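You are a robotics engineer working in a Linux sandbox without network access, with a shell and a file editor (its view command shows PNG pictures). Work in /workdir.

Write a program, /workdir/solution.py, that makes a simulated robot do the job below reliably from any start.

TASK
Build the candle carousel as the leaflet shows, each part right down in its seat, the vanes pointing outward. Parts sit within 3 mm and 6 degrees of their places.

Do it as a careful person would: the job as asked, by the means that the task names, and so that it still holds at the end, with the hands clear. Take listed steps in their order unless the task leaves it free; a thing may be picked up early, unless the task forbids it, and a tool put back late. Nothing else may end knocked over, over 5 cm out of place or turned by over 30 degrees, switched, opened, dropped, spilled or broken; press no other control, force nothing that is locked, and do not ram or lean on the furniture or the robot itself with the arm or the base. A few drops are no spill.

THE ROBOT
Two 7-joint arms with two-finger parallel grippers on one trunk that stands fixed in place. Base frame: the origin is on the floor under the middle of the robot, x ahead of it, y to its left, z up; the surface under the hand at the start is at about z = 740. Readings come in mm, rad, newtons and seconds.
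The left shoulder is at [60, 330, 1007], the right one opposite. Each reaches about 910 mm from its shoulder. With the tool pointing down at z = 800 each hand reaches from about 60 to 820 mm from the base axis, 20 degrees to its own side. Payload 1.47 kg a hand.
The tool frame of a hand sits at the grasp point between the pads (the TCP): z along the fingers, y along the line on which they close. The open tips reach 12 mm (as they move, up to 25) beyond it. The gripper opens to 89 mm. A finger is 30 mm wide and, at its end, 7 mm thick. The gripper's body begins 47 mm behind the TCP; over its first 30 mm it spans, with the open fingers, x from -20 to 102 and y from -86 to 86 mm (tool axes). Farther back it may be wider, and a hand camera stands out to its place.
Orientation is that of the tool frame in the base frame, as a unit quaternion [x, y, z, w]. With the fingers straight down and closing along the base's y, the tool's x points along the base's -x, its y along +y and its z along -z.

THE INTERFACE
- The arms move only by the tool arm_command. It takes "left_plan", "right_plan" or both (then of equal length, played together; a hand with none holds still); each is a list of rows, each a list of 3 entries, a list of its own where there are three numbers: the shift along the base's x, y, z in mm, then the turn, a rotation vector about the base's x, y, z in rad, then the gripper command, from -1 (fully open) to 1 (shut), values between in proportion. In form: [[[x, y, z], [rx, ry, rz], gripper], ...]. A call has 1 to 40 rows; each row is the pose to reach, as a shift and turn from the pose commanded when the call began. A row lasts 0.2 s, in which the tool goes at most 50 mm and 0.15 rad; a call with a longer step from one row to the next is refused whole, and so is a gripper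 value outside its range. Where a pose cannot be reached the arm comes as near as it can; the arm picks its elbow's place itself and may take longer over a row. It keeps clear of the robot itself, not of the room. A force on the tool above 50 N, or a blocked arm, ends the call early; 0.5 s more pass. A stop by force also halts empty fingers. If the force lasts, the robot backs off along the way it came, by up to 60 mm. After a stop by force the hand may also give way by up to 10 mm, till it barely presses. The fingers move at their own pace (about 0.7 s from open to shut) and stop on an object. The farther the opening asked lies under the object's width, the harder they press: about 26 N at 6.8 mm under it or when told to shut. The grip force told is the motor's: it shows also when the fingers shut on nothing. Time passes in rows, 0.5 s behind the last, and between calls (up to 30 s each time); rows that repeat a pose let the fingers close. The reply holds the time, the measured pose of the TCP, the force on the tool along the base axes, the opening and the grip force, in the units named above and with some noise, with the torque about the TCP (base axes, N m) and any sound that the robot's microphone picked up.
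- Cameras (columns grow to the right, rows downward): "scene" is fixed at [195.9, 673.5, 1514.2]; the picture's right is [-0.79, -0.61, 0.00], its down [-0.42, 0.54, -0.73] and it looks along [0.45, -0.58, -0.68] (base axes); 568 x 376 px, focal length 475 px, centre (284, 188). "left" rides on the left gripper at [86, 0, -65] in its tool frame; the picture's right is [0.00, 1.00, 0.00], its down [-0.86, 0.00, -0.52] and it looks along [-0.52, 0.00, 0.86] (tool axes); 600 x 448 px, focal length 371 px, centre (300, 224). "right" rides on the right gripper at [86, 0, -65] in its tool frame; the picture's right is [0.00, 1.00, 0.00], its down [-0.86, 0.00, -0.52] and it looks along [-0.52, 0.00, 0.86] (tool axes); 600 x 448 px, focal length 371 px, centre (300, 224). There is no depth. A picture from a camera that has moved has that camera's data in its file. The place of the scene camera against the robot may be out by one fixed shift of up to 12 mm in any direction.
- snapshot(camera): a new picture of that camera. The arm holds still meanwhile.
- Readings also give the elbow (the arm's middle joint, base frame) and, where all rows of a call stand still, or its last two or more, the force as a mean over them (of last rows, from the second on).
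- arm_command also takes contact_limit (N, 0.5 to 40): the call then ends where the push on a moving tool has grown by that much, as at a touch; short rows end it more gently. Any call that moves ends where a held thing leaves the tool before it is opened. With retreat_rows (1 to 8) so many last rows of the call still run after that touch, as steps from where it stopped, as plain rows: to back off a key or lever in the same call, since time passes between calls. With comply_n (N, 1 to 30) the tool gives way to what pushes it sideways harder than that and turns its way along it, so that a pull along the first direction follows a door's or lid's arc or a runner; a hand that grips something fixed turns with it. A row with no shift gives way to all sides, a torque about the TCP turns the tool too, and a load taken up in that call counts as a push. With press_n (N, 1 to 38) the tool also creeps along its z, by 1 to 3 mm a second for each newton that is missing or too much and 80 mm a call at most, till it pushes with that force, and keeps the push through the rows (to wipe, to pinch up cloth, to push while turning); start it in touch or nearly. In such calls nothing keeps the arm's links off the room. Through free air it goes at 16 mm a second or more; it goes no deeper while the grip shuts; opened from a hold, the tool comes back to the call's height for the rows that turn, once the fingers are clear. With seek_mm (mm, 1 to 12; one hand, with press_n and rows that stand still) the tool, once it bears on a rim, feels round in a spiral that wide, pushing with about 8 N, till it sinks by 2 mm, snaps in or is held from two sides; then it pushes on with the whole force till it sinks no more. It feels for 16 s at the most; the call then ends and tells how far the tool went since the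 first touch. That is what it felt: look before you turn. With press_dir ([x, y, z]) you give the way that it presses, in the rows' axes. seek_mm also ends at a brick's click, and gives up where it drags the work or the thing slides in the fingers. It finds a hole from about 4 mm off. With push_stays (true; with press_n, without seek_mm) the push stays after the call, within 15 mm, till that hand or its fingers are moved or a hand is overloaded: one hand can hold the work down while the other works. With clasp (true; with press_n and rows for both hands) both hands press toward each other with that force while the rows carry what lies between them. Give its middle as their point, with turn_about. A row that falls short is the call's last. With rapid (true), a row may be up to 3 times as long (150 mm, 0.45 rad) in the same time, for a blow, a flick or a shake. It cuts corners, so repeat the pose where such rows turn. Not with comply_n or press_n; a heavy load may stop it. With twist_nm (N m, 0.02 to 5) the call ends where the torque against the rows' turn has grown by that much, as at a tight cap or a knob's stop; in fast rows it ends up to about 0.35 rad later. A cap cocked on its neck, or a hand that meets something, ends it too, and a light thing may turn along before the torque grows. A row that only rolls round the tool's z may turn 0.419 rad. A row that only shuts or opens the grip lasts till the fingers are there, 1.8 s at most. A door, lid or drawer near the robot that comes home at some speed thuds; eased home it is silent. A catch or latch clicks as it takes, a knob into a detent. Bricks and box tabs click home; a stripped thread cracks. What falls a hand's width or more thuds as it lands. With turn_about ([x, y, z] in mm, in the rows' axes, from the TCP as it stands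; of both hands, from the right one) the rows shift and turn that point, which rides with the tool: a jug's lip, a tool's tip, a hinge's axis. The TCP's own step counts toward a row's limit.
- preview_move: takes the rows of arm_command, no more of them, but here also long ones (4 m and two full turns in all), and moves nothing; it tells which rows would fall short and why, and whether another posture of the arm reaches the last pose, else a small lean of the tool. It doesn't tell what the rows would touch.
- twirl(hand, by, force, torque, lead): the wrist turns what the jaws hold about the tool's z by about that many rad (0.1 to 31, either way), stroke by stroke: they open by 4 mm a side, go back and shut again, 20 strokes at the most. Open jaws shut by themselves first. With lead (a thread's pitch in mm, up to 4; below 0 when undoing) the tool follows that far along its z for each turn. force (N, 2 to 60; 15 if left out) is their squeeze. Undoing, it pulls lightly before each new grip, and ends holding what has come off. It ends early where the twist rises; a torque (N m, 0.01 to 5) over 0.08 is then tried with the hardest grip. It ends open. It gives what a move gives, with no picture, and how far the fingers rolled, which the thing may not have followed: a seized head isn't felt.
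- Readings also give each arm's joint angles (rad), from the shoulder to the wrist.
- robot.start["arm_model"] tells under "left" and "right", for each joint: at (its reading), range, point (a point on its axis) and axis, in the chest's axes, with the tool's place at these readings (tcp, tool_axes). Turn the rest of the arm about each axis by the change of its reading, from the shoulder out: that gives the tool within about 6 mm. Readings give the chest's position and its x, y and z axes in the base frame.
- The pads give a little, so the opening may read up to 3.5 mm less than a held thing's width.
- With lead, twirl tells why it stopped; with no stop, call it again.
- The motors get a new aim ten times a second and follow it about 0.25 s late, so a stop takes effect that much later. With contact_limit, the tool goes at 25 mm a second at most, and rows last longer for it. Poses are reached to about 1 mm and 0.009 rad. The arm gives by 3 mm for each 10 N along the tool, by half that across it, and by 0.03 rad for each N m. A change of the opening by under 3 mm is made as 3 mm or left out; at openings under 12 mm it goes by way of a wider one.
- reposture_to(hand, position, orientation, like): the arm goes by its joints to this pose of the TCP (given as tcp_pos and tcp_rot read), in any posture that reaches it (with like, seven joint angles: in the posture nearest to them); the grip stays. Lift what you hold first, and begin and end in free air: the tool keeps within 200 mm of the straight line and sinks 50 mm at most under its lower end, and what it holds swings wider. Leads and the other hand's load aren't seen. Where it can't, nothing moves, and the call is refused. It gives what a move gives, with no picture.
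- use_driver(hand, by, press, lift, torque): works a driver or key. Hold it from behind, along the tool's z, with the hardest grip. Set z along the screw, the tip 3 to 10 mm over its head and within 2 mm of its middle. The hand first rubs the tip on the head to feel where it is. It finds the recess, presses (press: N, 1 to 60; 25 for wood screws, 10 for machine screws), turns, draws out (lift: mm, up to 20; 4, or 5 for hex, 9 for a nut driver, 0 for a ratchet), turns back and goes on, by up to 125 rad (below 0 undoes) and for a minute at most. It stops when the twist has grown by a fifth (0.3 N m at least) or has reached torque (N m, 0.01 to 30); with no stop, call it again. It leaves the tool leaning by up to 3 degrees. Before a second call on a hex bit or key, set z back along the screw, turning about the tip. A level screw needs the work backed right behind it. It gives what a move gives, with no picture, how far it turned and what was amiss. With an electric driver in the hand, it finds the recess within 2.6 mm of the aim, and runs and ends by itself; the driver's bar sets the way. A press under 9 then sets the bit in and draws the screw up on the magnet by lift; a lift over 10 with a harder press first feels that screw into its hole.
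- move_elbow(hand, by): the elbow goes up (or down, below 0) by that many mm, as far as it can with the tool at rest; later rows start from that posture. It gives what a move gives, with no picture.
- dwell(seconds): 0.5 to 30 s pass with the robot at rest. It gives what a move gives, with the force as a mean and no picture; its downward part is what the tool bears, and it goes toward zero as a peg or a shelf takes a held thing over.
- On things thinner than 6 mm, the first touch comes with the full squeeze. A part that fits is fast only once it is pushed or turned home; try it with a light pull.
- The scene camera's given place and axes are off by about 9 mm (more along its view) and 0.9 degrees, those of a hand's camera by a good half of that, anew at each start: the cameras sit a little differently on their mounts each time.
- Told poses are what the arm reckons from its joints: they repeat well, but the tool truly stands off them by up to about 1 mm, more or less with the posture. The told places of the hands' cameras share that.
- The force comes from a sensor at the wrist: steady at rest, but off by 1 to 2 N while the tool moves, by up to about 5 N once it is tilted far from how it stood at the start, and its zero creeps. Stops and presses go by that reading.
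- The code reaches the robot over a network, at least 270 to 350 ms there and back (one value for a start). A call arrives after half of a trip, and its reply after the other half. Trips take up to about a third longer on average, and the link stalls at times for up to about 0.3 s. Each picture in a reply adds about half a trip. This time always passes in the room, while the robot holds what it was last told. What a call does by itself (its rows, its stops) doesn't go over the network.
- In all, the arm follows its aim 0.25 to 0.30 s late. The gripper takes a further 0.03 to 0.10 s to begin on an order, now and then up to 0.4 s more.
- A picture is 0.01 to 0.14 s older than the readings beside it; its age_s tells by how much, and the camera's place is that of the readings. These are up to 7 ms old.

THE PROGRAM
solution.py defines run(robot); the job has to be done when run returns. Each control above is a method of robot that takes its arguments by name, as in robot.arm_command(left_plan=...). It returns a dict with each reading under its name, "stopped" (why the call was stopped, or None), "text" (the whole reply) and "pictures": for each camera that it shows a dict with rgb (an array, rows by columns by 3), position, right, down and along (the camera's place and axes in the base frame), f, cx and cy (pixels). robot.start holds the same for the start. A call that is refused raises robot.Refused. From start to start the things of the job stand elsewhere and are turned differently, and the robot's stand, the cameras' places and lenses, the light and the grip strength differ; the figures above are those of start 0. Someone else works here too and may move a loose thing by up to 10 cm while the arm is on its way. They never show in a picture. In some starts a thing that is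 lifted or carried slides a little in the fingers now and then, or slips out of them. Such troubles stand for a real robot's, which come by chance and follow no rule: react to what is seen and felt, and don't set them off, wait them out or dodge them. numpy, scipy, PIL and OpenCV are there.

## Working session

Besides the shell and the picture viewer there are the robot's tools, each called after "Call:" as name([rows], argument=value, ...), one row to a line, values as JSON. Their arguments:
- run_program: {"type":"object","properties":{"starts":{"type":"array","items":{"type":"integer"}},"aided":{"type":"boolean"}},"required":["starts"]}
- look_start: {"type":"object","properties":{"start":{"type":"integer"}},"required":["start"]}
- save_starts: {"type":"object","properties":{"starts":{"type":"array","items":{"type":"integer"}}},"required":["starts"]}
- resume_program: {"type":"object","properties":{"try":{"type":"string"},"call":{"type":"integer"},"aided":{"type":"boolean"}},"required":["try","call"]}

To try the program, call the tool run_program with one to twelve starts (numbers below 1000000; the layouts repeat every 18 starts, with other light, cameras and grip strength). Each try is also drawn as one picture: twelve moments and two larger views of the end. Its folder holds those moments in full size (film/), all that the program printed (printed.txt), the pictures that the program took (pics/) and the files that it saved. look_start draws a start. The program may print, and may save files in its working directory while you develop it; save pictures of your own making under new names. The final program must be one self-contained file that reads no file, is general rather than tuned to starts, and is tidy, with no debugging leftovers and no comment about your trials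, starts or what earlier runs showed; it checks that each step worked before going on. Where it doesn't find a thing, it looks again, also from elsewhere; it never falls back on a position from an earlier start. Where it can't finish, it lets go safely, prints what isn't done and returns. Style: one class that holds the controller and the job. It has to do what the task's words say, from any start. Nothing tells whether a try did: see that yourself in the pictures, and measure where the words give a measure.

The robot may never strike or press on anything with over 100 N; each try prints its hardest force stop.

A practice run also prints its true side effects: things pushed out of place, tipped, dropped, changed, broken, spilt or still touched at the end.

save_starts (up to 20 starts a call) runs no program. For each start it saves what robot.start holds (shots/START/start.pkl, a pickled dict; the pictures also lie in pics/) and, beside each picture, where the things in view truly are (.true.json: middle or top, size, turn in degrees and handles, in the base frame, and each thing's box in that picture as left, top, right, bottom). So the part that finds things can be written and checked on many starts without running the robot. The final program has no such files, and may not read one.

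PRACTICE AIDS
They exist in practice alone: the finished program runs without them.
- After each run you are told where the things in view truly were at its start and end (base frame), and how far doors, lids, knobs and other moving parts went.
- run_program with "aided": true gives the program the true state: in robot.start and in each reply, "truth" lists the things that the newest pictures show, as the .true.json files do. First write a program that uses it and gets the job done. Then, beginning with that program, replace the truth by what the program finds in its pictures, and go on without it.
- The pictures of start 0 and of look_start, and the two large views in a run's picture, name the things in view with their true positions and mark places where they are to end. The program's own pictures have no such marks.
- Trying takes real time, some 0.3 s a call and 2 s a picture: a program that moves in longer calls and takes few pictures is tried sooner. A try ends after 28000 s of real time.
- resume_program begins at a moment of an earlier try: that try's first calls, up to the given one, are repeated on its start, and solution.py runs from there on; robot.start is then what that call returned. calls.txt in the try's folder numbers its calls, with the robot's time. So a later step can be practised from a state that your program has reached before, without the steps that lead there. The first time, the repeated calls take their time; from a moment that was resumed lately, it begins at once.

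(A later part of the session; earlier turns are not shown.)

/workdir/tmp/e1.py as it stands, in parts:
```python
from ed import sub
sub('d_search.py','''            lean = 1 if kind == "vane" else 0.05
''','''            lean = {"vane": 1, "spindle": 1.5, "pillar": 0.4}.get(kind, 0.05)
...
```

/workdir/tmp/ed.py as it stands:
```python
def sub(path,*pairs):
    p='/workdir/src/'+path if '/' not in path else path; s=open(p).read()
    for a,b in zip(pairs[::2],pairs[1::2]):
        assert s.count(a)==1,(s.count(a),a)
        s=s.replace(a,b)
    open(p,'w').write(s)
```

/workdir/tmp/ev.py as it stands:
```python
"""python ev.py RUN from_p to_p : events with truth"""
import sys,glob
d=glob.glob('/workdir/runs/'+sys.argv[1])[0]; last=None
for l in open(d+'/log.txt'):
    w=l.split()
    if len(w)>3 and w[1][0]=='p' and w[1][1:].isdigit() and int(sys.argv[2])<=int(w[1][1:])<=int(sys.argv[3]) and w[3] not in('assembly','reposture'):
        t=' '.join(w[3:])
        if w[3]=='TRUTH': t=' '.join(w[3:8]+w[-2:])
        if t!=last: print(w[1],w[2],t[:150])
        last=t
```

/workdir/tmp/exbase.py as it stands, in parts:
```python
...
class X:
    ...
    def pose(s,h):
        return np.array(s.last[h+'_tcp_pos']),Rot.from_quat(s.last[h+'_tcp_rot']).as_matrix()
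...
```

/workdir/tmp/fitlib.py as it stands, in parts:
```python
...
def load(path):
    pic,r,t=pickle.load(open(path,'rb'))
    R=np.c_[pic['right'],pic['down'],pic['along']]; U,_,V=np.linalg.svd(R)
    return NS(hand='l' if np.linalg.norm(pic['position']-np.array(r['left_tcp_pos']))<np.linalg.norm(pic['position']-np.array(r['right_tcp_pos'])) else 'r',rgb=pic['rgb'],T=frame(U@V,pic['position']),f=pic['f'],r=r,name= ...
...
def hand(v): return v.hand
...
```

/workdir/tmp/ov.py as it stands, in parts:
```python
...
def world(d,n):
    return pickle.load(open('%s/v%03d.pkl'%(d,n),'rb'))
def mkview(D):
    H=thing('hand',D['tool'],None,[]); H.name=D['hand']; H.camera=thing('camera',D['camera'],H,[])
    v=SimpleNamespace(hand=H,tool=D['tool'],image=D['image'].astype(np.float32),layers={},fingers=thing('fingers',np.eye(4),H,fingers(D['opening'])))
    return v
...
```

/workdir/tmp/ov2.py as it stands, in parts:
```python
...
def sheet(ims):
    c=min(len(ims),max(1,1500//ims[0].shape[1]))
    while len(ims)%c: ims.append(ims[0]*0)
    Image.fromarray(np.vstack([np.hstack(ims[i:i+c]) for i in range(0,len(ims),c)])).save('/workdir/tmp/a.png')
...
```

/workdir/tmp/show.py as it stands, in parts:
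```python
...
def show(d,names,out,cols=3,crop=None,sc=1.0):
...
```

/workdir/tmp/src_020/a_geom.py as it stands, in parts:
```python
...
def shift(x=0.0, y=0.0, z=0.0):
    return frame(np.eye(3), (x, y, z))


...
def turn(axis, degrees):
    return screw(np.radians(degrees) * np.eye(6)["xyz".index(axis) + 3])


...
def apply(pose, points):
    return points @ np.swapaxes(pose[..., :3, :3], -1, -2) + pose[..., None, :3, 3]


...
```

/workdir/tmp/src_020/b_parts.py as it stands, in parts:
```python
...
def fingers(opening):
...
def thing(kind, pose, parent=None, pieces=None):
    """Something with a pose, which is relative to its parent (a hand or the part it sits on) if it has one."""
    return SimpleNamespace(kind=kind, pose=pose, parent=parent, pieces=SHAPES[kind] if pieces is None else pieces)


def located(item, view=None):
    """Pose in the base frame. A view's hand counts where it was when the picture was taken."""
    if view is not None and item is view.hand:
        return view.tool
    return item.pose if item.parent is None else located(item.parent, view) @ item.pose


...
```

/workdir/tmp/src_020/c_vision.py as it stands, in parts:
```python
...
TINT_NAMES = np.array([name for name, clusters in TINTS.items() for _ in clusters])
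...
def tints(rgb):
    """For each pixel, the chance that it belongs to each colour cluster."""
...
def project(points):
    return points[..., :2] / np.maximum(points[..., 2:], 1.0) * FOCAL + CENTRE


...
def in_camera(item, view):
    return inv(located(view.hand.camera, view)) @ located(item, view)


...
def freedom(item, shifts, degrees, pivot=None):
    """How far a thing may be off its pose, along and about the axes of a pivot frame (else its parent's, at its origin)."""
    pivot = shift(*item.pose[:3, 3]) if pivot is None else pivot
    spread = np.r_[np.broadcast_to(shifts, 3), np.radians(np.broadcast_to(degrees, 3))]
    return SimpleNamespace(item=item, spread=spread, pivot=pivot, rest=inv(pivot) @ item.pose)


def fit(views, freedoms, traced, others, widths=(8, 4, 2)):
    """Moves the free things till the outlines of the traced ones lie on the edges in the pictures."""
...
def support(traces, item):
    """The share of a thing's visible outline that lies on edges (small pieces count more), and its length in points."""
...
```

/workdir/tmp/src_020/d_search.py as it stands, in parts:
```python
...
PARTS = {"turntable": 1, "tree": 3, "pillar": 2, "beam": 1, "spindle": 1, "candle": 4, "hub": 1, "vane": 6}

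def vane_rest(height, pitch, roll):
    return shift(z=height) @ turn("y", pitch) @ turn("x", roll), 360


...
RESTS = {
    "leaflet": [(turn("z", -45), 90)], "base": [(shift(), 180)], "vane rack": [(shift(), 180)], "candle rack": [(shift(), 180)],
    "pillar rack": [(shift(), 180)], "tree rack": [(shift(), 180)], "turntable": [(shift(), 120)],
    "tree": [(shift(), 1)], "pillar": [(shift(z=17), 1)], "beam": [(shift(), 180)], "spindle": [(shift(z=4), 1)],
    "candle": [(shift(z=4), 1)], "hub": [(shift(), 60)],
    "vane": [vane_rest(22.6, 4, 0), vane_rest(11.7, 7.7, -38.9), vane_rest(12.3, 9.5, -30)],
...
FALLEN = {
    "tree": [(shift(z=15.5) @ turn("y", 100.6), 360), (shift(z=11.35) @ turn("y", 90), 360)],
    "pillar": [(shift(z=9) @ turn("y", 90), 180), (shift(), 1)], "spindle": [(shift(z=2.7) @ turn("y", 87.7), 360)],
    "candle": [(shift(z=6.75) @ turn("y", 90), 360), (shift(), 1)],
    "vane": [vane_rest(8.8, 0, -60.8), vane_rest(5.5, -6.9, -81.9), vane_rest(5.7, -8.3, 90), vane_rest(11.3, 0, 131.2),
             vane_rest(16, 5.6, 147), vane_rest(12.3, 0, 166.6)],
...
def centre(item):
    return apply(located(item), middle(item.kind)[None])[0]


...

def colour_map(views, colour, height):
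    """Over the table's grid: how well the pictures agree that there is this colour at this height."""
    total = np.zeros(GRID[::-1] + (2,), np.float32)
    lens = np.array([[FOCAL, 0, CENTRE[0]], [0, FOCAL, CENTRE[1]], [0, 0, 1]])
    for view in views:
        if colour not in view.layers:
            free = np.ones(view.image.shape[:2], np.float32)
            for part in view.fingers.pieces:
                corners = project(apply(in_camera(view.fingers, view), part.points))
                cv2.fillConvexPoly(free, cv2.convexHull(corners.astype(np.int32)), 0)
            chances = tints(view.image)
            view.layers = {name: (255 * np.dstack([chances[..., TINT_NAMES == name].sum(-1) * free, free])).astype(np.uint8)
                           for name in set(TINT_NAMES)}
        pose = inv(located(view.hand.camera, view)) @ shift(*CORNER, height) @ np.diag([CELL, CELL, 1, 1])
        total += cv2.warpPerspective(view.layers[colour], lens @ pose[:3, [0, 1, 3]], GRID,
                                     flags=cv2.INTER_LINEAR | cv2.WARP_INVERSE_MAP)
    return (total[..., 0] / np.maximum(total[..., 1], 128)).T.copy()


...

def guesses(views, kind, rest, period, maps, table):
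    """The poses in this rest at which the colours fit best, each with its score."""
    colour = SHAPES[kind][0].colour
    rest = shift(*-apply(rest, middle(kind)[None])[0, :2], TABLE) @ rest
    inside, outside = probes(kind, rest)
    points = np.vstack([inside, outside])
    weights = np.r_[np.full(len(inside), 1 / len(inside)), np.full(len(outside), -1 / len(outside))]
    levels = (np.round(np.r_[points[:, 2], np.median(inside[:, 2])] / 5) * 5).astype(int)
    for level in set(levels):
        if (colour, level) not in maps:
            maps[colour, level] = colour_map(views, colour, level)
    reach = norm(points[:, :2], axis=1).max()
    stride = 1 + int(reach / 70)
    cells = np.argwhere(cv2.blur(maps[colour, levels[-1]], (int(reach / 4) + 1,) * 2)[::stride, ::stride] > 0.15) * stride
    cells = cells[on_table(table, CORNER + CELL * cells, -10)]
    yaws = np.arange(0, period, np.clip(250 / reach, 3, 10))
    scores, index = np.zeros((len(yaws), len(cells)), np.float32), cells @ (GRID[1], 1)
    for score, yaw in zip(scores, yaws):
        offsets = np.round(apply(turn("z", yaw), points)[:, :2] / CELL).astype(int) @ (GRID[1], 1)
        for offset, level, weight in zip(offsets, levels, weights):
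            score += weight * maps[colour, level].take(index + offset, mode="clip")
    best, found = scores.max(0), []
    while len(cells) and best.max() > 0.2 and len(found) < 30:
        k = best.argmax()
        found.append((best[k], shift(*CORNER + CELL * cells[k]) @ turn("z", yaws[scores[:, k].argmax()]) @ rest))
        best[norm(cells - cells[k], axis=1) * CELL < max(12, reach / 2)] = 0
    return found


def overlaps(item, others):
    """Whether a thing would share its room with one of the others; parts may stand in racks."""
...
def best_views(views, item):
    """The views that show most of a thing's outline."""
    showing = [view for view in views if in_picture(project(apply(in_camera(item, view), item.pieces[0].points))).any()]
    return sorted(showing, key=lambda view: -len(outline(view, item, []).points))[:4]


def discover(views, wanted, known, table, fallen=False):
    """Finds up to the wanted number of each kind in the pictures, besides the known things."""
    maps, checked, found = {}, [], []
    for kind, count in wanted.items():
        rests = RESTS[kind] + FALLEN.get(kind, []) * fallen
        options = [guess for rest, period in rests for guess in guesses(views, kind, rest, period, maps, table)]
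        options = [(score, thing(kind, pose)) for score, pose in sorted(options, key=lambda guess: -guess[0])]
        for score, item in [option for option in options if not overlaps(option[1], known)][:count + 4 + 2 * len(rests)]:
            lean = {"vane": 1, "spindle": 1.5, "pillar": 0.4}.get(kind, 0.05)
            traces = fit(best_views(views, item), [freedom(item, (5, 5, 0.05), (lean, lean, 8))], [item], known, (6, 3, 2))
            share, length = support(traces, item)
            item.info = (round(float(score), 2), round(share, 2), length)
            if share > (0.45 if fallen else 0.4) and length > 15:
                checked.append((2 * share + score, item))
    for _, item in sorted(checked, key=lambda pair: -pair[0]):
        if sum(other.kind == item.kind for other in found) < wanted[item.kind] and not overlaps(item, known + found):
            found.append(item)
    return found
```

```bash
cd /workdir/tmp; python ev.py 020_start124 53 75 | grep -v "load\|try\|DOWN" | head -24; python ev.py 020_start130 79 83 | head; python ev.py 020_start120 143 152 | head -20;  python ev.py 020_start127 146 175 | grep -v "no vane" | head -40; python ov2.py 020_start124 55 020_start130 81 020_start120 145 020_start127 148 020_start129 77 020_start125 63 k=none
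```

```text
p53 c132 refit pillar 0.72 245 [ 0.06 -0.12 -0. -0. 0. -2.85] [-0.13 -0.1 -0.01]
p53 c133 gripped pillar 17.90 [ 0.17 0.22 -0. 0.01 0.1 3.01]
p53 c135 TEST DROP pillar 1 4 [681.92 117.01 874.7 ]
p53 c136 TROUBLE the pillar slipped out of the fingers
p54 c139 TRUTH pillar (710.00 133.00 773.00) tilt 92
p56 c143 SEARCH {} pillar [725.1 298.5 740. -0. -0.01 -0.03]
p56 c143 TROUBLE no pillar can be reached and put in
p56 c143 PLAN pillar left 8.30 pitch 35
p57 c146 TRUTH pillar (710.00 133.00 773.00) tilt 92
p57 c146 refit pillar 0.76 38 [ 0.28 0.19 0. 0. -0. 0.21] [0.14 0.14 0.03]
p58 c148 TRUTH pillar (710.00 133.00 773.00) tilt 92
p58 c148 refit pillar 0.72 46 [-0.1 0.08 -0. 0. -0. -0. ] [-0.01 0. -0.04]
p59 c150 TRUTH pillar (710.00 133.00 773.00) tilt 92
p59 c150 refit pillar 0.70 56 [-0.08 -0.21 0. 0. -0. -0.02] [-0.02 -0.11 -0.07]
p59 c151 gripped pillar 17.50 [ 0.23 0.15 0.28 0.22 0.2 -0.18]
p60 c154 TRUTH pillar (710.00 133.00 773.00) tilt 92
p61 c156 TRUTH tree (688.00 21.00 793.00) tilt 0
p61 c156 TRUTH pillar (710.00 133.00 773.00) tilt 92
p62 c160 TRUTH pillar (710.00 133.00 773.00) tilt 92
p64 c164 SEATED pillar 0.68 135 [-0.01 0.07 -0.96 0.05 0.06 -0.01]
p64 c164 PLAN pillar left 1.10 pitch 8
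p65 c166 TRUTH pillar (710.00 133.00 773.00) tilt 92
p65 c166 refit pillar 0.04 67 [-0.83 0.39 0. -0. -0. 0. ] [-0.02 0.01 -0. ]
p65 c166 TROUBLE the pillar has been moved
p79 c216 refit pillar 0.90 181 [ 0.13 -0.01 -0. -0. 0. 0.63] [-0.44 -0.08 -0.03]
p79 c217 gripped pillar 17.90 [ 0.33 -0.9 -0.3 0.33 -0.02 -0.44]
p79 c219 TEST DROP pillar 1 9 [618.79 161.55 897.11]
p79 c220 TROUBLE the pillar slipped out of the fingers
p80 c222 TRUTH pillar (592.00 185.00 773.00) tilt 92
p82 c226 SEARCH {'pillar': 1} tree [540.77 47.16 764.14 0. 0.01 -13.16]
p83 c228 TRUTH pillar (592.00 185.00 773.00) tilt 92
p143 c373 refit vane 0.96 88 [ 0.02 0.44 0.01 0. 0.14 -0.43] [-0.01 0.1 0.04]
p143 c374 gripped vane 9.90 [-0.04 -0.43 0.14 0.05 0.14 0.32]
p143 c376 TEST DROP vane 1 8 [509.66 -86.44 877.93]
p143 c377 TROUBLE the vane slipped out of the fingers
p144 c381 TRUTH vane (439.00 -152.00 757.00) tilt 36
p146 c385 SEARCH {} vane [756.08 -46.74 756. 146.94 0.74 -7.6 ]
p146 c385 PLAN vane right 4.50 pitch 0
p147 c387 TRUTH vane (439.00 -152.00 757.00) tilt 36
p147 c387 refit vane 0.97 98 [ 0.79 0.67 0. 0.32 0.76 -0.5 ] [0.02 0.01 0.02]
p148 c389 TRUTH vane (439.00 -152.00 757.00) tilt 36
p148 c389 refit vane 0.96 93 [-0.23 -0.13 -0.02 0.22 -0.12 0.08] [-0.1 -0.07 0.03]
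p149 c391 TRUTH vane (439.00 -152.00 757.00) tilt 36
p149 c391 refit vane 0.92 80 [-0.16 0.25 -0.09 0.28 -0.1 -0.24] [-0.06 0.22 -0.04]
p149 c392 gripped vane 9.90 [-0.07 -0.75 -0.34 -0.36 0.04 0.11]
p150 c395 TRUTH vane (439.00 -152.00 757.00) tilt 36
p150 c395 load vane 1.00 30 [ 0.09 -0.28 0.01 0.12 -0.03 -0.06] 0.91 32 [-0.17 -0.27 0.62 0.12 -0.73 -0.06]
p151 c397 TRUTH vane (439.00 -152.00 757.00) tilt 36
p151 c397 load vane 1.00 31 [ 0.09 -0.01 0. 0.06 0. 0. ] 1.00 32 [-0.02 -0. 0.24 0.07 -0.2 0. ]
p151 c399 try vane (0 0) [-0.22 -0.44 0.45] [ 0.39 -1.18 -6. ]
p151 c400 DOWN vane [0.69 0.15 0.82]
p146 c377 refit vane 0.87 263 [-0.01 0.05 0.15 -0.27 -0. 0.07] [0.11 0.12 0.06]
p146 c378 gripped vane 10.00 [-0.18 0.08 -0.02 -0.21 -0.19 0.01]
p146 c380 TEST DROP vane 1 26 [ 471.88 -246.66 924.72]
p146 c381 TROUBLE the vane slipped out of the fingers
p147 c383 TRUTH vane (492.00 -259.00 758.00) tilt 37
p149 c387 SEARCH {} vane [ 719.45 -288.03 762.6 2.9 3.09 -88.51]
p149 c387 PLAN vane right 5.10 pitch 8
p150 c391 TRUTH vane (492.00 -259.00 758.00) tilt 37
p150 c391 refit vane 0.92 104 [ 1.13 -0.07 -0.01 -1.09 1.29 0.32] [ 0.03 -0. -0.04]
p151 c393 TRUTH vane (492.00 -259.00 758.00) tilt 37
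p151 c393 refit vane 0.78 100 [-0.61 -0.2 0.04 0.63 -0.87 0.14] [-0.02 -0.06 -0.02]
p152 c395 TRUTH vane (492.00 -259.00 758.00) tilt 37
p152 c395 refit vane 0.72 89 [-0.26 0.44 0.02 0.44 -0.05 -0.47] [-0.32 0.28 -0.16]
p152 c396 gripped vane 10.00 [-0.61 0.2 -0. -0.59 0.02 0.15]
p153 c400 TRUTH vane (492.00 -259.00 758.00) tilt 37
p153 c400 load vane 0.94 37 [ 0.36 0.18 -0.09 -0.1 0.3 0.06] 1.00 36 [ 0.32 0.21 0.37 -0.12 0.04 0.06]
p154 c402 TRUTH vane (492.00 -259.00 758.00) tilt 37
p154 c402 load vane 0.97 37 [ 0.1 -0. -0.02 -0.08 0.05 -0.01] 0.97 36 [ 0.11 -0. 0.17 -0.09 -0.31 -0.01]
p154 c404 try vane (0 0) [ 0.3 -0.35 -0.51] [ 0.03 0.73 -5.8 ]
p154 c405 DOWN vane [-0.37 -0.42 -0.29]
p155 c406 TRUTH vane (492.00 -259.00 758.00) tilt 37
p157 c410 SEATED vane 0.90 178 [-0.06 -0.03 1.37 -0.17 -4.1 0.01]
p157 c410 PLAN vane right 7.70 pitch 0
p158 c412 TRUTH vane (492.00 -259.00 758.00) tilt 37
p158 c412 refit vane 1.00 179 [-0.07 -0.56 0.01 0.29 0.8 -0.14] [ 0. -0. 0.04]
p159 c414 TRUTH vane (492.00 -259.00 758.00) tilt 37
p159 c414 refit vane 1.00 243 [-0.05 0.24 0.13 -1.07 -0.03 0.33] [0.01 0.07 0.14]
p160 c416 TRUTH vane (492.00 -259.00 758.00) tilt 37
p160 c416 refit vane 0.96 275 [ 0.12 0.04 0.29 -0.2 -0.15 0.08] [0.16 0.12 0.6 ]
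p160 c417 gripped vane 10.00 [-0.13 -0.11 -0.03 -0.03 -0.11 0.03]
p161 c420 TRUTH vane (492.00 -259.00 758.00) tilt 37
p161 c420 load vane 1.00 188 [-0. 0.01 0.07 0.09 0.24 0.11] 1.00 189 [ 0.08 0.02 -0.16 0.11 0.32 0.1 ]
p162 c422 TRUTH vane (492.00 -259.00 758.00) tilt 37
p162 c422 load vane 0.99 199 [-0.08 -0.07 -0.05 0.05 -0.15 0.05] 1.00 197 [ 0.08 -0.05 -0.67 0.09 -0.14 0.04]
p162 c424 try vane (0 0) [-0.51 -0.13 -0.19] [-0.01 -0.36 -6.5 ]
p162 c425 DOWN vane [ 0.28 0.3 -0.88]
p163 c426 TRUTH vane (492.00 -259.00 758.00) tilt 37
p165 c430 SEATED vane 0.92 456 [-0.02 -0.01 1.36 -1.92 -0.43 -0.08]
p165 c430 PLAN vane right 5.90 pitch 8
p166 c433 TRUTH vane (492.00 -259.00 758.00) tilt 37
```

View /workdir/tmp/a.png

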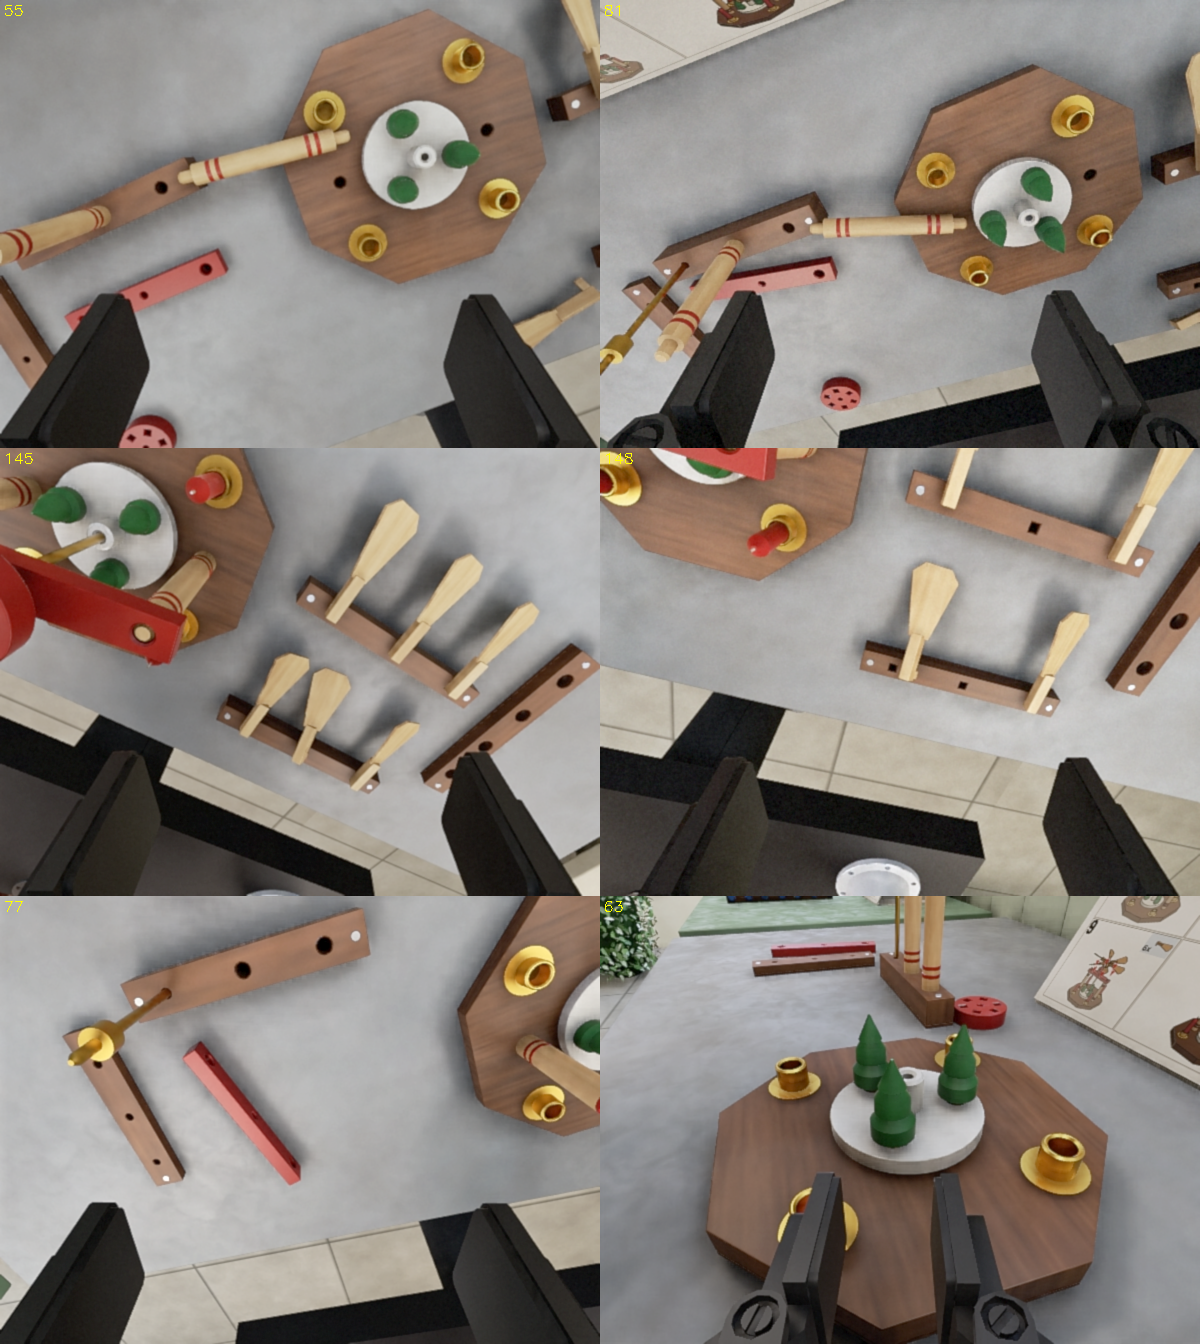

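```bash
cd /workdir/tmp; cat > s9.py <<'EOF'
"""offline test of the search for fallen parts: python s9.py [part parts] | one RUN n"""
from ov import *
import os
def cases():
    out=[]
    for d in sorted(glob.glob('/workdir/runs/01[5789]*')+glob.glob('/workdir/runs/02*')):
        if not os.path.exists(d+'/log.txt'): continue
        seen=set()
        for l in open(d+'/log.txt'):
            w=l.split()
            if len(w)>3 and w[3]=='SEARCH':
                n=int(w[1][1:]); D=[world(d,k) for k in(n-2,n-1,n)]
                if len({len(x['things']) for x in D})>1 or not D[0]['truth']: continue
                K=[thing(k,p) for k,p,h in D[-1]['things']]
                for kind,c in PARTS.items():
                    if sum(t.kind==kind for t in K)<c:
                        T=[t for x in D for t in x['truth'] if t['name'].endswith(kind)]
                        far=lambda t:min([norm(t['centre']-centre(o)) for o in K if o.kind==kind],default=99)
                        T=[t for t in T if far(t)>12]
                        if T:
                            t=max(T,key=far); key=(kind,*np.round(np.array(t['centre'])/12))
                            if key not in seen: seen.add(key); out.append((d,n,kind,t))
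    return out
if not os.path.exists('cases.pkl'): pickle.dump(cases(),open('cases.pkl','wb'))
C=pickle.load(open('cases.pkl','rb')); 
def run1(d,n,kind,t):
    D=[world(d,k) for k in(n-2,n-1,n)]; V=[mkview(x) for x in D]; K=[thing(k,p) for k,p,h in D[-1]['things']]; t0=time.time()
    F=discover(V,{kind:1},K,np.array([(300,-620),(1000,640)]),True)
    e=centre(F[0])-t['centre'] if F else None
    return F,V,K,'%s %s %d %s %s tilt %d: %s %s %.0fs'%('ok ' if F and norm(e)<(9 if kind=='vane' else 4) else 'BAD',d[14:],n,kind,np.array(t['centre']),t['tilt'],e.round(1) if F else None,(F[0].info,round(np.degrees(np.arccos(F[0].pose[2,2])))) if F else '',time.time()-t0)
if __name__=='__main__':
    if sys.argv[1]=='one':
        from ov2 import show,sheet
        c=[c for c in C if sys.argv[2] in c[0] and c[1]==int(sys.argv[3])][0]; F,V,K,s=run1(*c); print(s); sheet([show(v,K+F,F,1) for v in V])
    else:
        for c in C[int(sys.argv[1])::int(sys.argv[2])]:
            if len(sys.argv)<4 or c[2] in sys.argv[3:]: print(run1(*c)[3],flush=True)
EOF
export OMP_NUM_THREADS=1; python -c "from s9 import *; print(len(C),Counter(c[2] for c in C))"; (python s9.py 0 2 > o1.txt & python s9.py 1 2 > o2.txt; wait); cat o1.txt o2.txt | grep -c ok; cat o1.txt o2.txt | grep BAD; cp o1.txt o1_old.txt; cp o2.txt o2_old.txt
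```

```text
101 Counter({'tree': 27, 'pillar': 17, 'spindle': 15, 'vane': 12, 'beam': 12, 'turntable': 8, 'candle': 5, 'hub': 5})
81
BAD 015_start70 104 candle [ 551. -342.  757.] tilt 114: None  1s
BAD 017_start74 68 pillar [623. 285. 830.] tilt 0: [-197.6 -438.1  -81. ] ((0.28, np.float64(0.91), 97), 90) 2s
BAD 018_start94 107 spindle [448. 368. 746.] tilt 88: [-28.9 -19.9  -1.7] ((0.3, np.float64(0.5), 364), 89) 1s
BAD 018_start94 115 spindle [476. 314. 746.] tilt 88: [-21.3 -23.8  -2.5] ((0.27, np.float64(0.51), 360), 89) 1s
BAD 018_start94 123 spindle [436. 245. 746.] tilt 88: [-22.7 -21.3  -1.6] ((0.27, np.float64(0.53), 357), 89) 1s
BAD 020_start122 90 spindle [522. 368. 746.] tilt 88: [-56.7  32.1  -2.8] ((0.29, np.float64(0.5), 166), 90) 1s
BAD 020_start124 56 pillar [710. 133. 773.] tilt 92: None  1s
BAD 020_start127 149 vane [ 492. -259.  758.] tilt 37: [228.6 -75.4   4.1] ((0.4, np.float64(0.63), 62), 4) 3s
BAD 020_start128 105 spindle [689. 160. 746.] tilt 88: [ 63.5 -27.3  -1.2] ((0.36, np.float64(0.57), 246), 89) 1s
BAD 020_start129 78 beam [595. 279. 752.] tilt 90: None  1s
BAD 020_start130 82 pillar [592. 185. 773.] tilt 92: None  1s
BAD 015_start70 142 candle [698.  17. 779.] tilt 71: [-172.2 -151.8  -32.3] ((0.39, np.float64(0.75), 20), 90) 1s
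BAD 017_start75 168 vane [399.  55. 731.] tilt 91: None  2s
BAD 017_start86 52 tree [362. 396. 768.] tilt 0: None  1s
BAD 018_start94 91 spindle [439. 385. 746.] tilt 88: None  1s
BAD 018_start94 111 spindle [462. 342. 746.] tilt 88: [-28.7 -24.3  -1.5] ((0.26, np.float64(0.49), 367), 89) 1s
BAD 018_start94 119 spindle [465. 275. 746.] tilt 88: [-26.2 -27.9  -2.5] ((0.28, np.float64(0.46), 360), 89) 1s
BAD 018_start94 127 spindle [405. 214. 746.] tilt 88: [-21.1 -20.3  -1.9] ((0.39, np.float64(0.6), 343), 89) 1s
BAD 020_start121 90 spindle [596. 165. 746.] tilt 88: [  4.9 -33.3  -1.8] ((0.41, np.float64(0.62), 325), 89) 1s
BAD 020_start128 93 spindle [690. 162. 746.] tilt 88: [ 60.5 -24.9  -0.4] ((0.41, np.float64(0.57), 145), 88) 1s
```

```bash
cd /workdir/tmp; tail -qn4 ../runs/020_start121/log.txt ../runs/020_start122/log.txt | cut -c1-200; grep -h "drops" ../runs/020_start12[12]/log.txt; grep -h "ok.*spindle" o1.txt o2.txt; cat > s10.py <<'EOF'
from s9 import *
ims=[]
for run,n in(('018_start94',107),('020_start128',93),('020_start121',90)):
    c=[c for c in C if run in c[0] and c[1]==n][0]; F,V,K,s=run1(*c); t=c[3]
    row=[]
    for v in V:
        p=project(apply(inv(located(v.hand.camera,v)),np.array([t['centre']])))[0].astype(int); x,y=np.clip(p[0]-110,0,380),np.clip(p[1]-110,0,228)
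        row.append(v.image[y:y+220,x:x+220].astype(np.uint8)); row.append(np.dstack([v.layers['brass'][y:y+220,x:x+220,0],v.layers['wood'][y:y+220,x:x+220,0],v.layers['brown'][y:y+220,x:x+220,0]]))
    ims.append(np.hstack(row))
Image.fromarray(np.vstack(ims)).save('a.png')
EOF
python s10.py
```

```text
484/2558 p90 c236 TROUBLE no spindle can be reached and put in
484/2749 p90 c236 TROUBLE no spindle can be reached and put in
484/2925 p90 c236 TROUBLE no spindle can be reached and put in
484/3088 p90 c236 TROUBLE no spindle can be reached and put in
443/2158 p90 c234 TROUBLE no spindle can be reached and put in
443/2374 p90 c234 TROUBLE no spindle can be reached and put in
443/2532 p90 c234 TROUBLE no spindle can be reached and put in
443/2671 p90 c234 TROUBLE no spindle can be reached and put in
0/0 p0 c0 drops {'beam': 0.31, 'spindle': 0.44, 'vane': 0.25}
0/0 p0 c0 drops {'tree': 0.58, 'spindle': 0.52, 'hub': 0.19, 'vane': 0.44}
ok  018_start101 86 spindle [624. 342. 826.] tilt 3: [ 0.  -0.3 -0.1] ((0.59, np.float64(0.92), 248), 3) 1s
ok  018_start93 86 spindle [720. 296. 826.] tilt 3: [-0.   0.3 -0.1] ((0.5, np.float64(0.76), 162), 3) 1s
ok  018_start95 80 spindle [723. 298. 826.] tilt 3: [ 1.   1.5 -0. ] ((0.52, np.float64(0.74), 201), 2) 1s
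ok  018_start98 92 spindle [676. 393. 826.] tilt 3: [-0.3 -0.2 -0.1] ((0.51, np.float64(0.93), 214), 2) 1s
```

View /workdir/tmp/a.png

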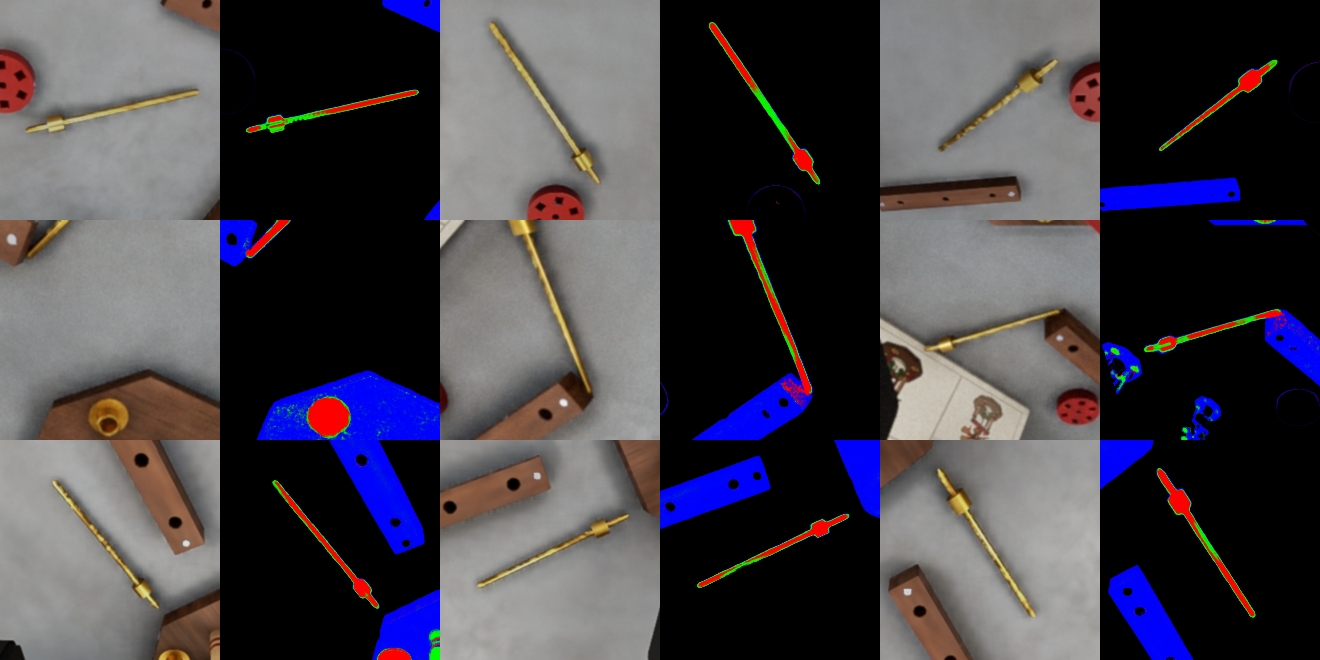

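```bash
cd /workdir/tmp; cat > e9.py <<'EOF'
from ed import sub
sub('d_search.py',
'''def colour_map(views, colour, height):
    """Over the table's grid: how well the pictures agree that there is this colour at this height."""
''','''def colour_layers(view, known):
    """For each colour, where a picture shows it and where that counts: not on the fingers or on known things of that colour."""
    chances, layers = tints(view.image), {}
    for name in set(TINT_NAMES):
        free = np.ones(view.image.shape[:2], np.float32)
        for item in [view.fingers, *known]:
            for part in item.pieces:
                if part.colour in (name, "black", "paper"):
                    corners = project(apply(in_camera(item, view), part.points))
                    cv2.fillConvexPoly(free, cv2.convexHull(corners.clip(-9999, 9999).astype(np.int32)), 0)
        free = cv2.erode(free, np.ones((3, 3)))
        layers[name] = (255 * np.dstack([chances[..., TINT_NAMES == name].sum(-1) * free, free])).astype(np.uint8)
    return layers


def colour_map(views, colour, height, known=()):
    """Over the table's grid: how well the pictures agree that there is this colour at this height."""
''',
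'''        if colour not in view.layers:
            free = np.ones(view.image.shape[:2], np.float32)
            for part in view.fingers.pieces:
                corners = project(apply(in_camera(view.fingers, view), part.points))
                cv2.fillConvexPoly(free, cv2.convexHull(corners.astype(np.int32)), 0)
            chances = tints(view.image)
            view.layers = {name: (255 * np.dstack([chances[..., TINT_NAMES == name].sum(-1) * free, free])).astype(np.uint8)
                           for name in set(TINT_NAMES)}
''','''        view.layers = view.layers or colour_layers(view, known)
''',
'def guesses(views, kind, rest, period, maps, table):','def guesses(views, kind, rest, period, maps, table, known=()):',
'colour_map(views, colour, level)','colour_map(views, colour, level, known)',
'''[::stride, ::stride] > 0.15) * stride''','''[::stride, ::stride] > least) * stride''',
'''    stride = 1 + int(reach / 70)
''','''    stride, least = 1 + int(reach / 70), 0.06 if kind == "spindle" else 0.15
''',
'''        rests = RESTS[kind] + FALLEN.get(kind, []) * fallen
        options = [guess for rest, period in rests for guess in guesses(views, kind, rest, period, maps, table)]
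        options = [(score, thing(kind, pose)) for score, pose in sorted(options, key=lambda guess: -guess[0])]
        for score, item in [option for option in options if not overlaps(option[1], known)][:count + 4 + 2 * len(rests)]:
            lean = {"vane": 1, "spindle": 1.5, "pillar": 0.4}.get(kind, 0.05)
            traces = fit(best_views(views, item), [freedom(item, (5, 5, 0.05), (lean, lean, 8))], [item], known, (6, 3, 2))
            share, length = support(traces, item)
            item.info = (round(float(score), 2), round(share, 2), length)
            if share > (0.45 if fallen else 0.4) and length > 15:
                checked.append((2 * share + score, item))
''','''        rests = RESTS[kind] + FALLEN.get(kind, []) * fallen
        for raised in (0, 11, 22) if fallen else (0,):
            options = [guess for rest, period in rests for guess in guesses(views, kind, shift(z=raised) @ rest, period, maps, table, known)]
            options = [(score, thing(kind, pose)) for score, pose in sorted(options, key=lambda guess: -guess[0])]
            for score, item in [option for option in options if raised or not overlaps(option[1], known)][:count + 4 + 2 * len(rests)]:
                lean = 12 if raised else {"vane": 1, "spindle": 1.5, "pillar": 0.4}.get(kind, 0.05)
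                free = freedom(item, (5, 5, 8 if raised else 0.05), (lean, lean, 8), shift(*centre(item)))
                share, length = support(fit(best_views(views, item), [free], [item], known, (10,) * bool(raised) + (6, 3, 2)), item)
                item.info = (round(float(score), 2), round(share, 2), length, raised)
                if share > (0.45 if fallen else 0.4) and length > 15:
                    checked.append((2 * share + score - 0.15 * bool(raised), item))
''',
'''    "candle": [(shift(z=6.75) @ turn("y", 90), 360), (shift(), 1)],
''','''    "candle": [(shift(z=6.75) @ turn("y", 90), 360), (shift(), 1)], "beam": [(shift(z=12) @ turn("x", 90), 180)],
''',
'''def vane_rest(height''','''
def vane_rest(height''')
EOF
python e9.py; export OMP_NUM_THREADS=1; (python s9.py 0 2 > o1.txt & python s9.py 1 2 > o2.txt; wait); cat o1.txt o2.txt | grep -c ok; cat o1.txt o2.txt | grep "BAD\|, 11)\|, 22)" | sed 's/np.float64//'
```

```text
94
BAD 015_start70 104 candle [ 551. -342.  757.] tilt 114: [ 1.1 -5.6  3.2] ((0.78, (0.93), 141, 11), 67) 3s
BAD 017_start74 68 pillar [623. 285. 830.] tilt 0: None  1s
ok  018_start95 80 spindle [723. 298. 826.] tilt 3: [0.8 0.3 1.5] ((0.5, (0.84), 206, 11), 3) 1s
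ok  020_start120 146 vane [ 439. -152.  757.] tilt 36: [0.3 0.5 0.3] ((0.64, (0.98), 280, 11), 34) 7s
BAD 020_start122 90 spindle [522. 368. 746.] tilt 88: [ 2.2 -4.3 -0. ] ((0.38, (0.51), 245, 0), 86) 2s
ok  020_start124 56 pillar [710. 133. 773.] tilt 92: [0.4 1.1 0.6] ((0.64, (0.9), 437, 22), 88) 4s
ok  020_start127 149 vane [ 492. -259.  758.] tilt 37: [-0.6 -1.3  0.5] ((0.52, (0.94), 292, 11), 37) 7s
BAD 020_start129 78 beam [595. 279. 752.] tilt 90: [16.5  4.9  0. ] ((0.21, (0.74), 199, 0), 90) 2s
ok  020_start130 82 pillar [592. 185. 773.] tilt 92: [ 0.1 -0.9  0.9] ((0.64, (0.92), 406, 22), 89) 3s
ok  015_start70 142 candle [698.  17. 779.] tilt 71: [0.7 0.3 0.3] ((0.8, (0.96), 141, 22), 71) 3s
BAD 017_start75 168 vane [399.  55. 731.] tilt 91: None  4s
BAD 017_start86 52 tree [362. 396. 768.] tilt 0: None  1s
BAD 018_start94 119 spindle [465. 275. 746.] tilt 88: [-12.3 -12.4  -0. ] ((0.29, (0.65), 362, 0), 91) 1s
```

```bash
cd /workdir; ls; wc -l src/*.py dev/wrap.py; cat src/a_geom.py src/b_parts.py
```

```text
dev
pics
runs
shots
solution.py
src
start0
tmp
   58 src/a_geom.py
   96 src/b_parts.py
  199 src/c_vision.py
  167 src/d_search.py
  251 src/e_plan.py
  798 src/f_job.py
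  105 dev/wrap.py
 1674 total
"""Builds the candle carousel with two arms, guided by the cameras on the hands.

Lengths are in mm and poses are 4 x 4 matrices. A part's frame has z up and its origin under its middle.
"""
from collections import Counter
from contextlib import suppress
from functools import cache, partial
from itertools import product
from types import SimpleNamespace

import cv2
import numpy as np
from numpy.linalg import inv, norm
from scipy.spatial import ConvexHull, KDTree
from scipy.spatial.transform import Rotation

TABLE = 740.0
SIDE = {"left": 1, "right": -1}


# ---------------------------------------------------------------- geometry

def frame(turn, at):
    """Pose(s) from rotation matrices and positions."""
    pose = np.zeros(np.shape(turn)[:-2] + (4, 4))
    pose[..., :3, :3], pose[..., :3, 3], pose[..., 3, 3] = turn, at, 1
    return pose


def shift(x=0.0, y=0.0, z=0.0):
    return frame(np.eye(3), (x, y, z))


def screw(step):
    """Pose from a shift and a rotation vector."""
    return frame(Rotation.from_rotvec(step[3:]).as_matrix(), step[:3])


def turn(axis, degrees):
    return screw(np.radians(degrees) * np.eye(6)["xyz".index(axis) + 3])


def gap(start, end):
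    """Shift and rotation vector that lead from one pose to another, in the outer axes."""
    relative = end[..., :3, :3] @ np.swapaxes(start[..., :3, :3], -1, -2)
    return np.concatenate([end[..., :3, 3] - start[..., :3, 3], Rotation.from_matrix(relative).as_rotvec()], -1)


def between(start, end, share):
    step = gap(start, end) * share
    return frame(screw(step)[:3, :3] @ start[:3, :3], start[:3, 3] + step[:3])


def apply(pose, points):
    return points @ np.swapaxes(pose[..., :3, :3], -1, -2) + pose[..., None, :3, 3]


DOWN = turn("y", 180)


# ---------------------------------------------------------------- shapes

def lathe(*profile, at=(0, 0), corners=32, phase=0.0):
    """Corner points of a body of revolution, from (radius, height) pairs."""
    angles = np.radians(phase + np.arange(corners) * 360 / corners)
    return np.array([(at[0] + r * np.cos(a), at[1] + r * np.sin(a), z) for r, z in profile for a in angles])


def block(xs, ys, zs):
    return np.array(list(product(xs, ys, zs)), float)


def circle(radius, count, phase=0.0):
    return lathe((radius, 0), corners=count, phase=phase)[:, :2]


def piece(colour, points, traced=True):
    """A convex piece of one colour. Only the outlines of traced pieces are sought in pictures."""
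    flat = np.ptp(points[:, 2]) == 0
    hull = ConvexHull(np.vstack([points, points - (0, 0, 0.01)]) if flat else points)
    return SimpleNamespace(colour=colour, points=points, traced=traced, flat=flat,
                           planes=np.unique(hull.equations.round(5), axis=0))


def plate(colour, outline, height):
    """An upright prism that is traced by the rim of its top."""
    return [piece(colour, np.vstack([outline, outline + (0, 0, height)]), False), piece(colour, outline + (0, 0, height))]


def hole(radius, z, at=(0, 0), **form):
    return piece("dark", lathe((radius, z), at=at, **form))


def rack(length, width, height, screws):
    return [piece("brown", block((-length / 2, length / 2), (-width / 2, width / 2), (0, height)))] + [
        piece("white", lathe((3.2, height + 0.5), at=(x, 0))) for x in (-screws, screws)]


def tip(opening):
    """How far the fingers reach beyond the tool's origin."""
    return np.sqrt(55 ** 2 - (opening / 2 - 9) ** 2) - 30


def fingers(opening):
    end, pieces = tip(opening) - 2.2, []
    for side in (-1, 1):
        for x, ys, zs, traced in ((14.8, (0.13, 2.25), (-38, 1.13), True), (15.67, (2.25, 7), (-38, 0), True),
                                  (7.5, (7, 14), (-38, -8.9), True), (22, (2, 40), (-50, -32), False)):
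            pieces.append(piece("black", block((-x, x), side * (opening / 2 + np.array(ys)), end + np.array(zs)), traced))
    return pieces


CUPS, PILLAR_HOLES, TREE_HOLES, VANE_HOLES = circle(85, 4, 45), circle(66, 2), circle(30, 3, 90), circle(18.5, 6)
BLADE = np.array([(x, s * y, z) for x, y in ((34, 9.1), (87.8, 20.8), (97.8, 12)) for s in (-1, 1) for z in (-1, 1)])
SHAPES = {
    "base": plate("brown", lathe((116.9, 0), corners=8, phase=22.5), 22) + [hole(5.28, 21.7, at) for at in PILLAR_HOLES]
    + [piece("brass", lathe((14.3, 24.6))), piece("brass", lathe((2.5, 24), (2.5, 32)), False)]
    + [piece("brass", lathe(*form, at=at)) for at in CUPS for form in ([(17.2, 24.6)], [(9.7, 24), (9.7, 40)])],
    "turntable": plate("white", lathe((43.7, 0), corners=64), 10) + [hole(3.05, 9.6, at) for at in TREE_HOLES]
    + [piece("white", lathe((9, 10), (9, 32)), False), hole(3.1, 31)],
    "tree": [piece("green", lathe((11.35, 13.4), (11.35, 22.8), (7.5, 28.2))), piece("green", lathe((9.1, 28.2), (9.1, 34.3), (5.6, 40.5))),
             piece("green", lathe((6.5, 40.5), (6.5, 42), (0.5, 55.5))), piece("wood", lathe((6.3, 9), (6.3, 13.4))),
             piece("wood", lathe((2, 0), (2.9, 0.9), (2.9, 9)))],
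    "pillar": [piece("wood", lathe((9, 13), (9, 133))), piece("wood", lathe((5, 133), (5, 143.5), (4, 146))),
               piece("wood", lathe((4, 0), (5, 2.5), (5, 13)))]
    + [piece("red", lathe((9.05, z - 1.6), (9.05, z + 1.6))) for z in (26.8, 34.8, 110.7, 118.7)],
    "beam": plate("red", block((-82, 82), (-12, 12), [0]), 14) + [hole(3.4, 13.3)] + [hole(5.4, 13.3, at) for at in PILLAR_HOLES],
    "spindle": [piece("brass", lathe((1.3, 0), (2.8, 3.5), (2.8, 127))), piece("brass", lathe((7.9, 127), (7.9, 141))),
                piece("brass", lathe((2.8, 141), (2.8, 161), (1.8, 164)))],
    "candle": [piece("red", lathe((5.65, 0), (6.75, 1.1), (6.75, 60), (2.3, 67)))],
    "hub": plate("red", lathe((27.3, 0), corners=48), 16) + [hole(3.2, 15.5)]
    + [hole(5.33, 15.5, at, corners=4, phase=45 + 60 * k) for k, at in enumerate(VANE_HOLES)],
    "vane": [piece("wood", block((-4.9, 36.6), (-5, 5), (0, 11.2))), piece("wood", apply(shift(z=5.6) @ turn("x", 30), BLADE)),
             piece("wood", block((-3.5, 3.5), (-3.5, 3.5), (-11.7, 0)))],
    "vane rack": rack(200, 22, 22, 92), "candle rack": rack(210, 30, 19, 97),
    "pillar rack": rack(180, 30, 29.5, 82), "tree rack": rack(170, 30, 13.5, 77),
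    "leaflet": [piece("paper", apply(turn("y", 29.8), block((0, 3), (-213, 213), (0, 305))))],
}


def thing(kind, pose, parent=None, pieces=None):
    """Something with a pose, which is relative to its parent (a hand or the part it sits on) if it has one."""
    return SimpleNamespace(kind=kind, pose=pose, parent=parent, pieces=SHAPES[kind] if pieces is None else pieces)


def located(item, view=None):
    """Pose in the base frame. A view's hand counts where it was when the picture was taken."""
    if view is not None and item is view.hand:
        return view.tool
    return item.pose if item.parent is None else located(item.parent, view) @ item.pose


def lineage(item):
    return [] if item is None else [item] + lineage(item.parent)
```

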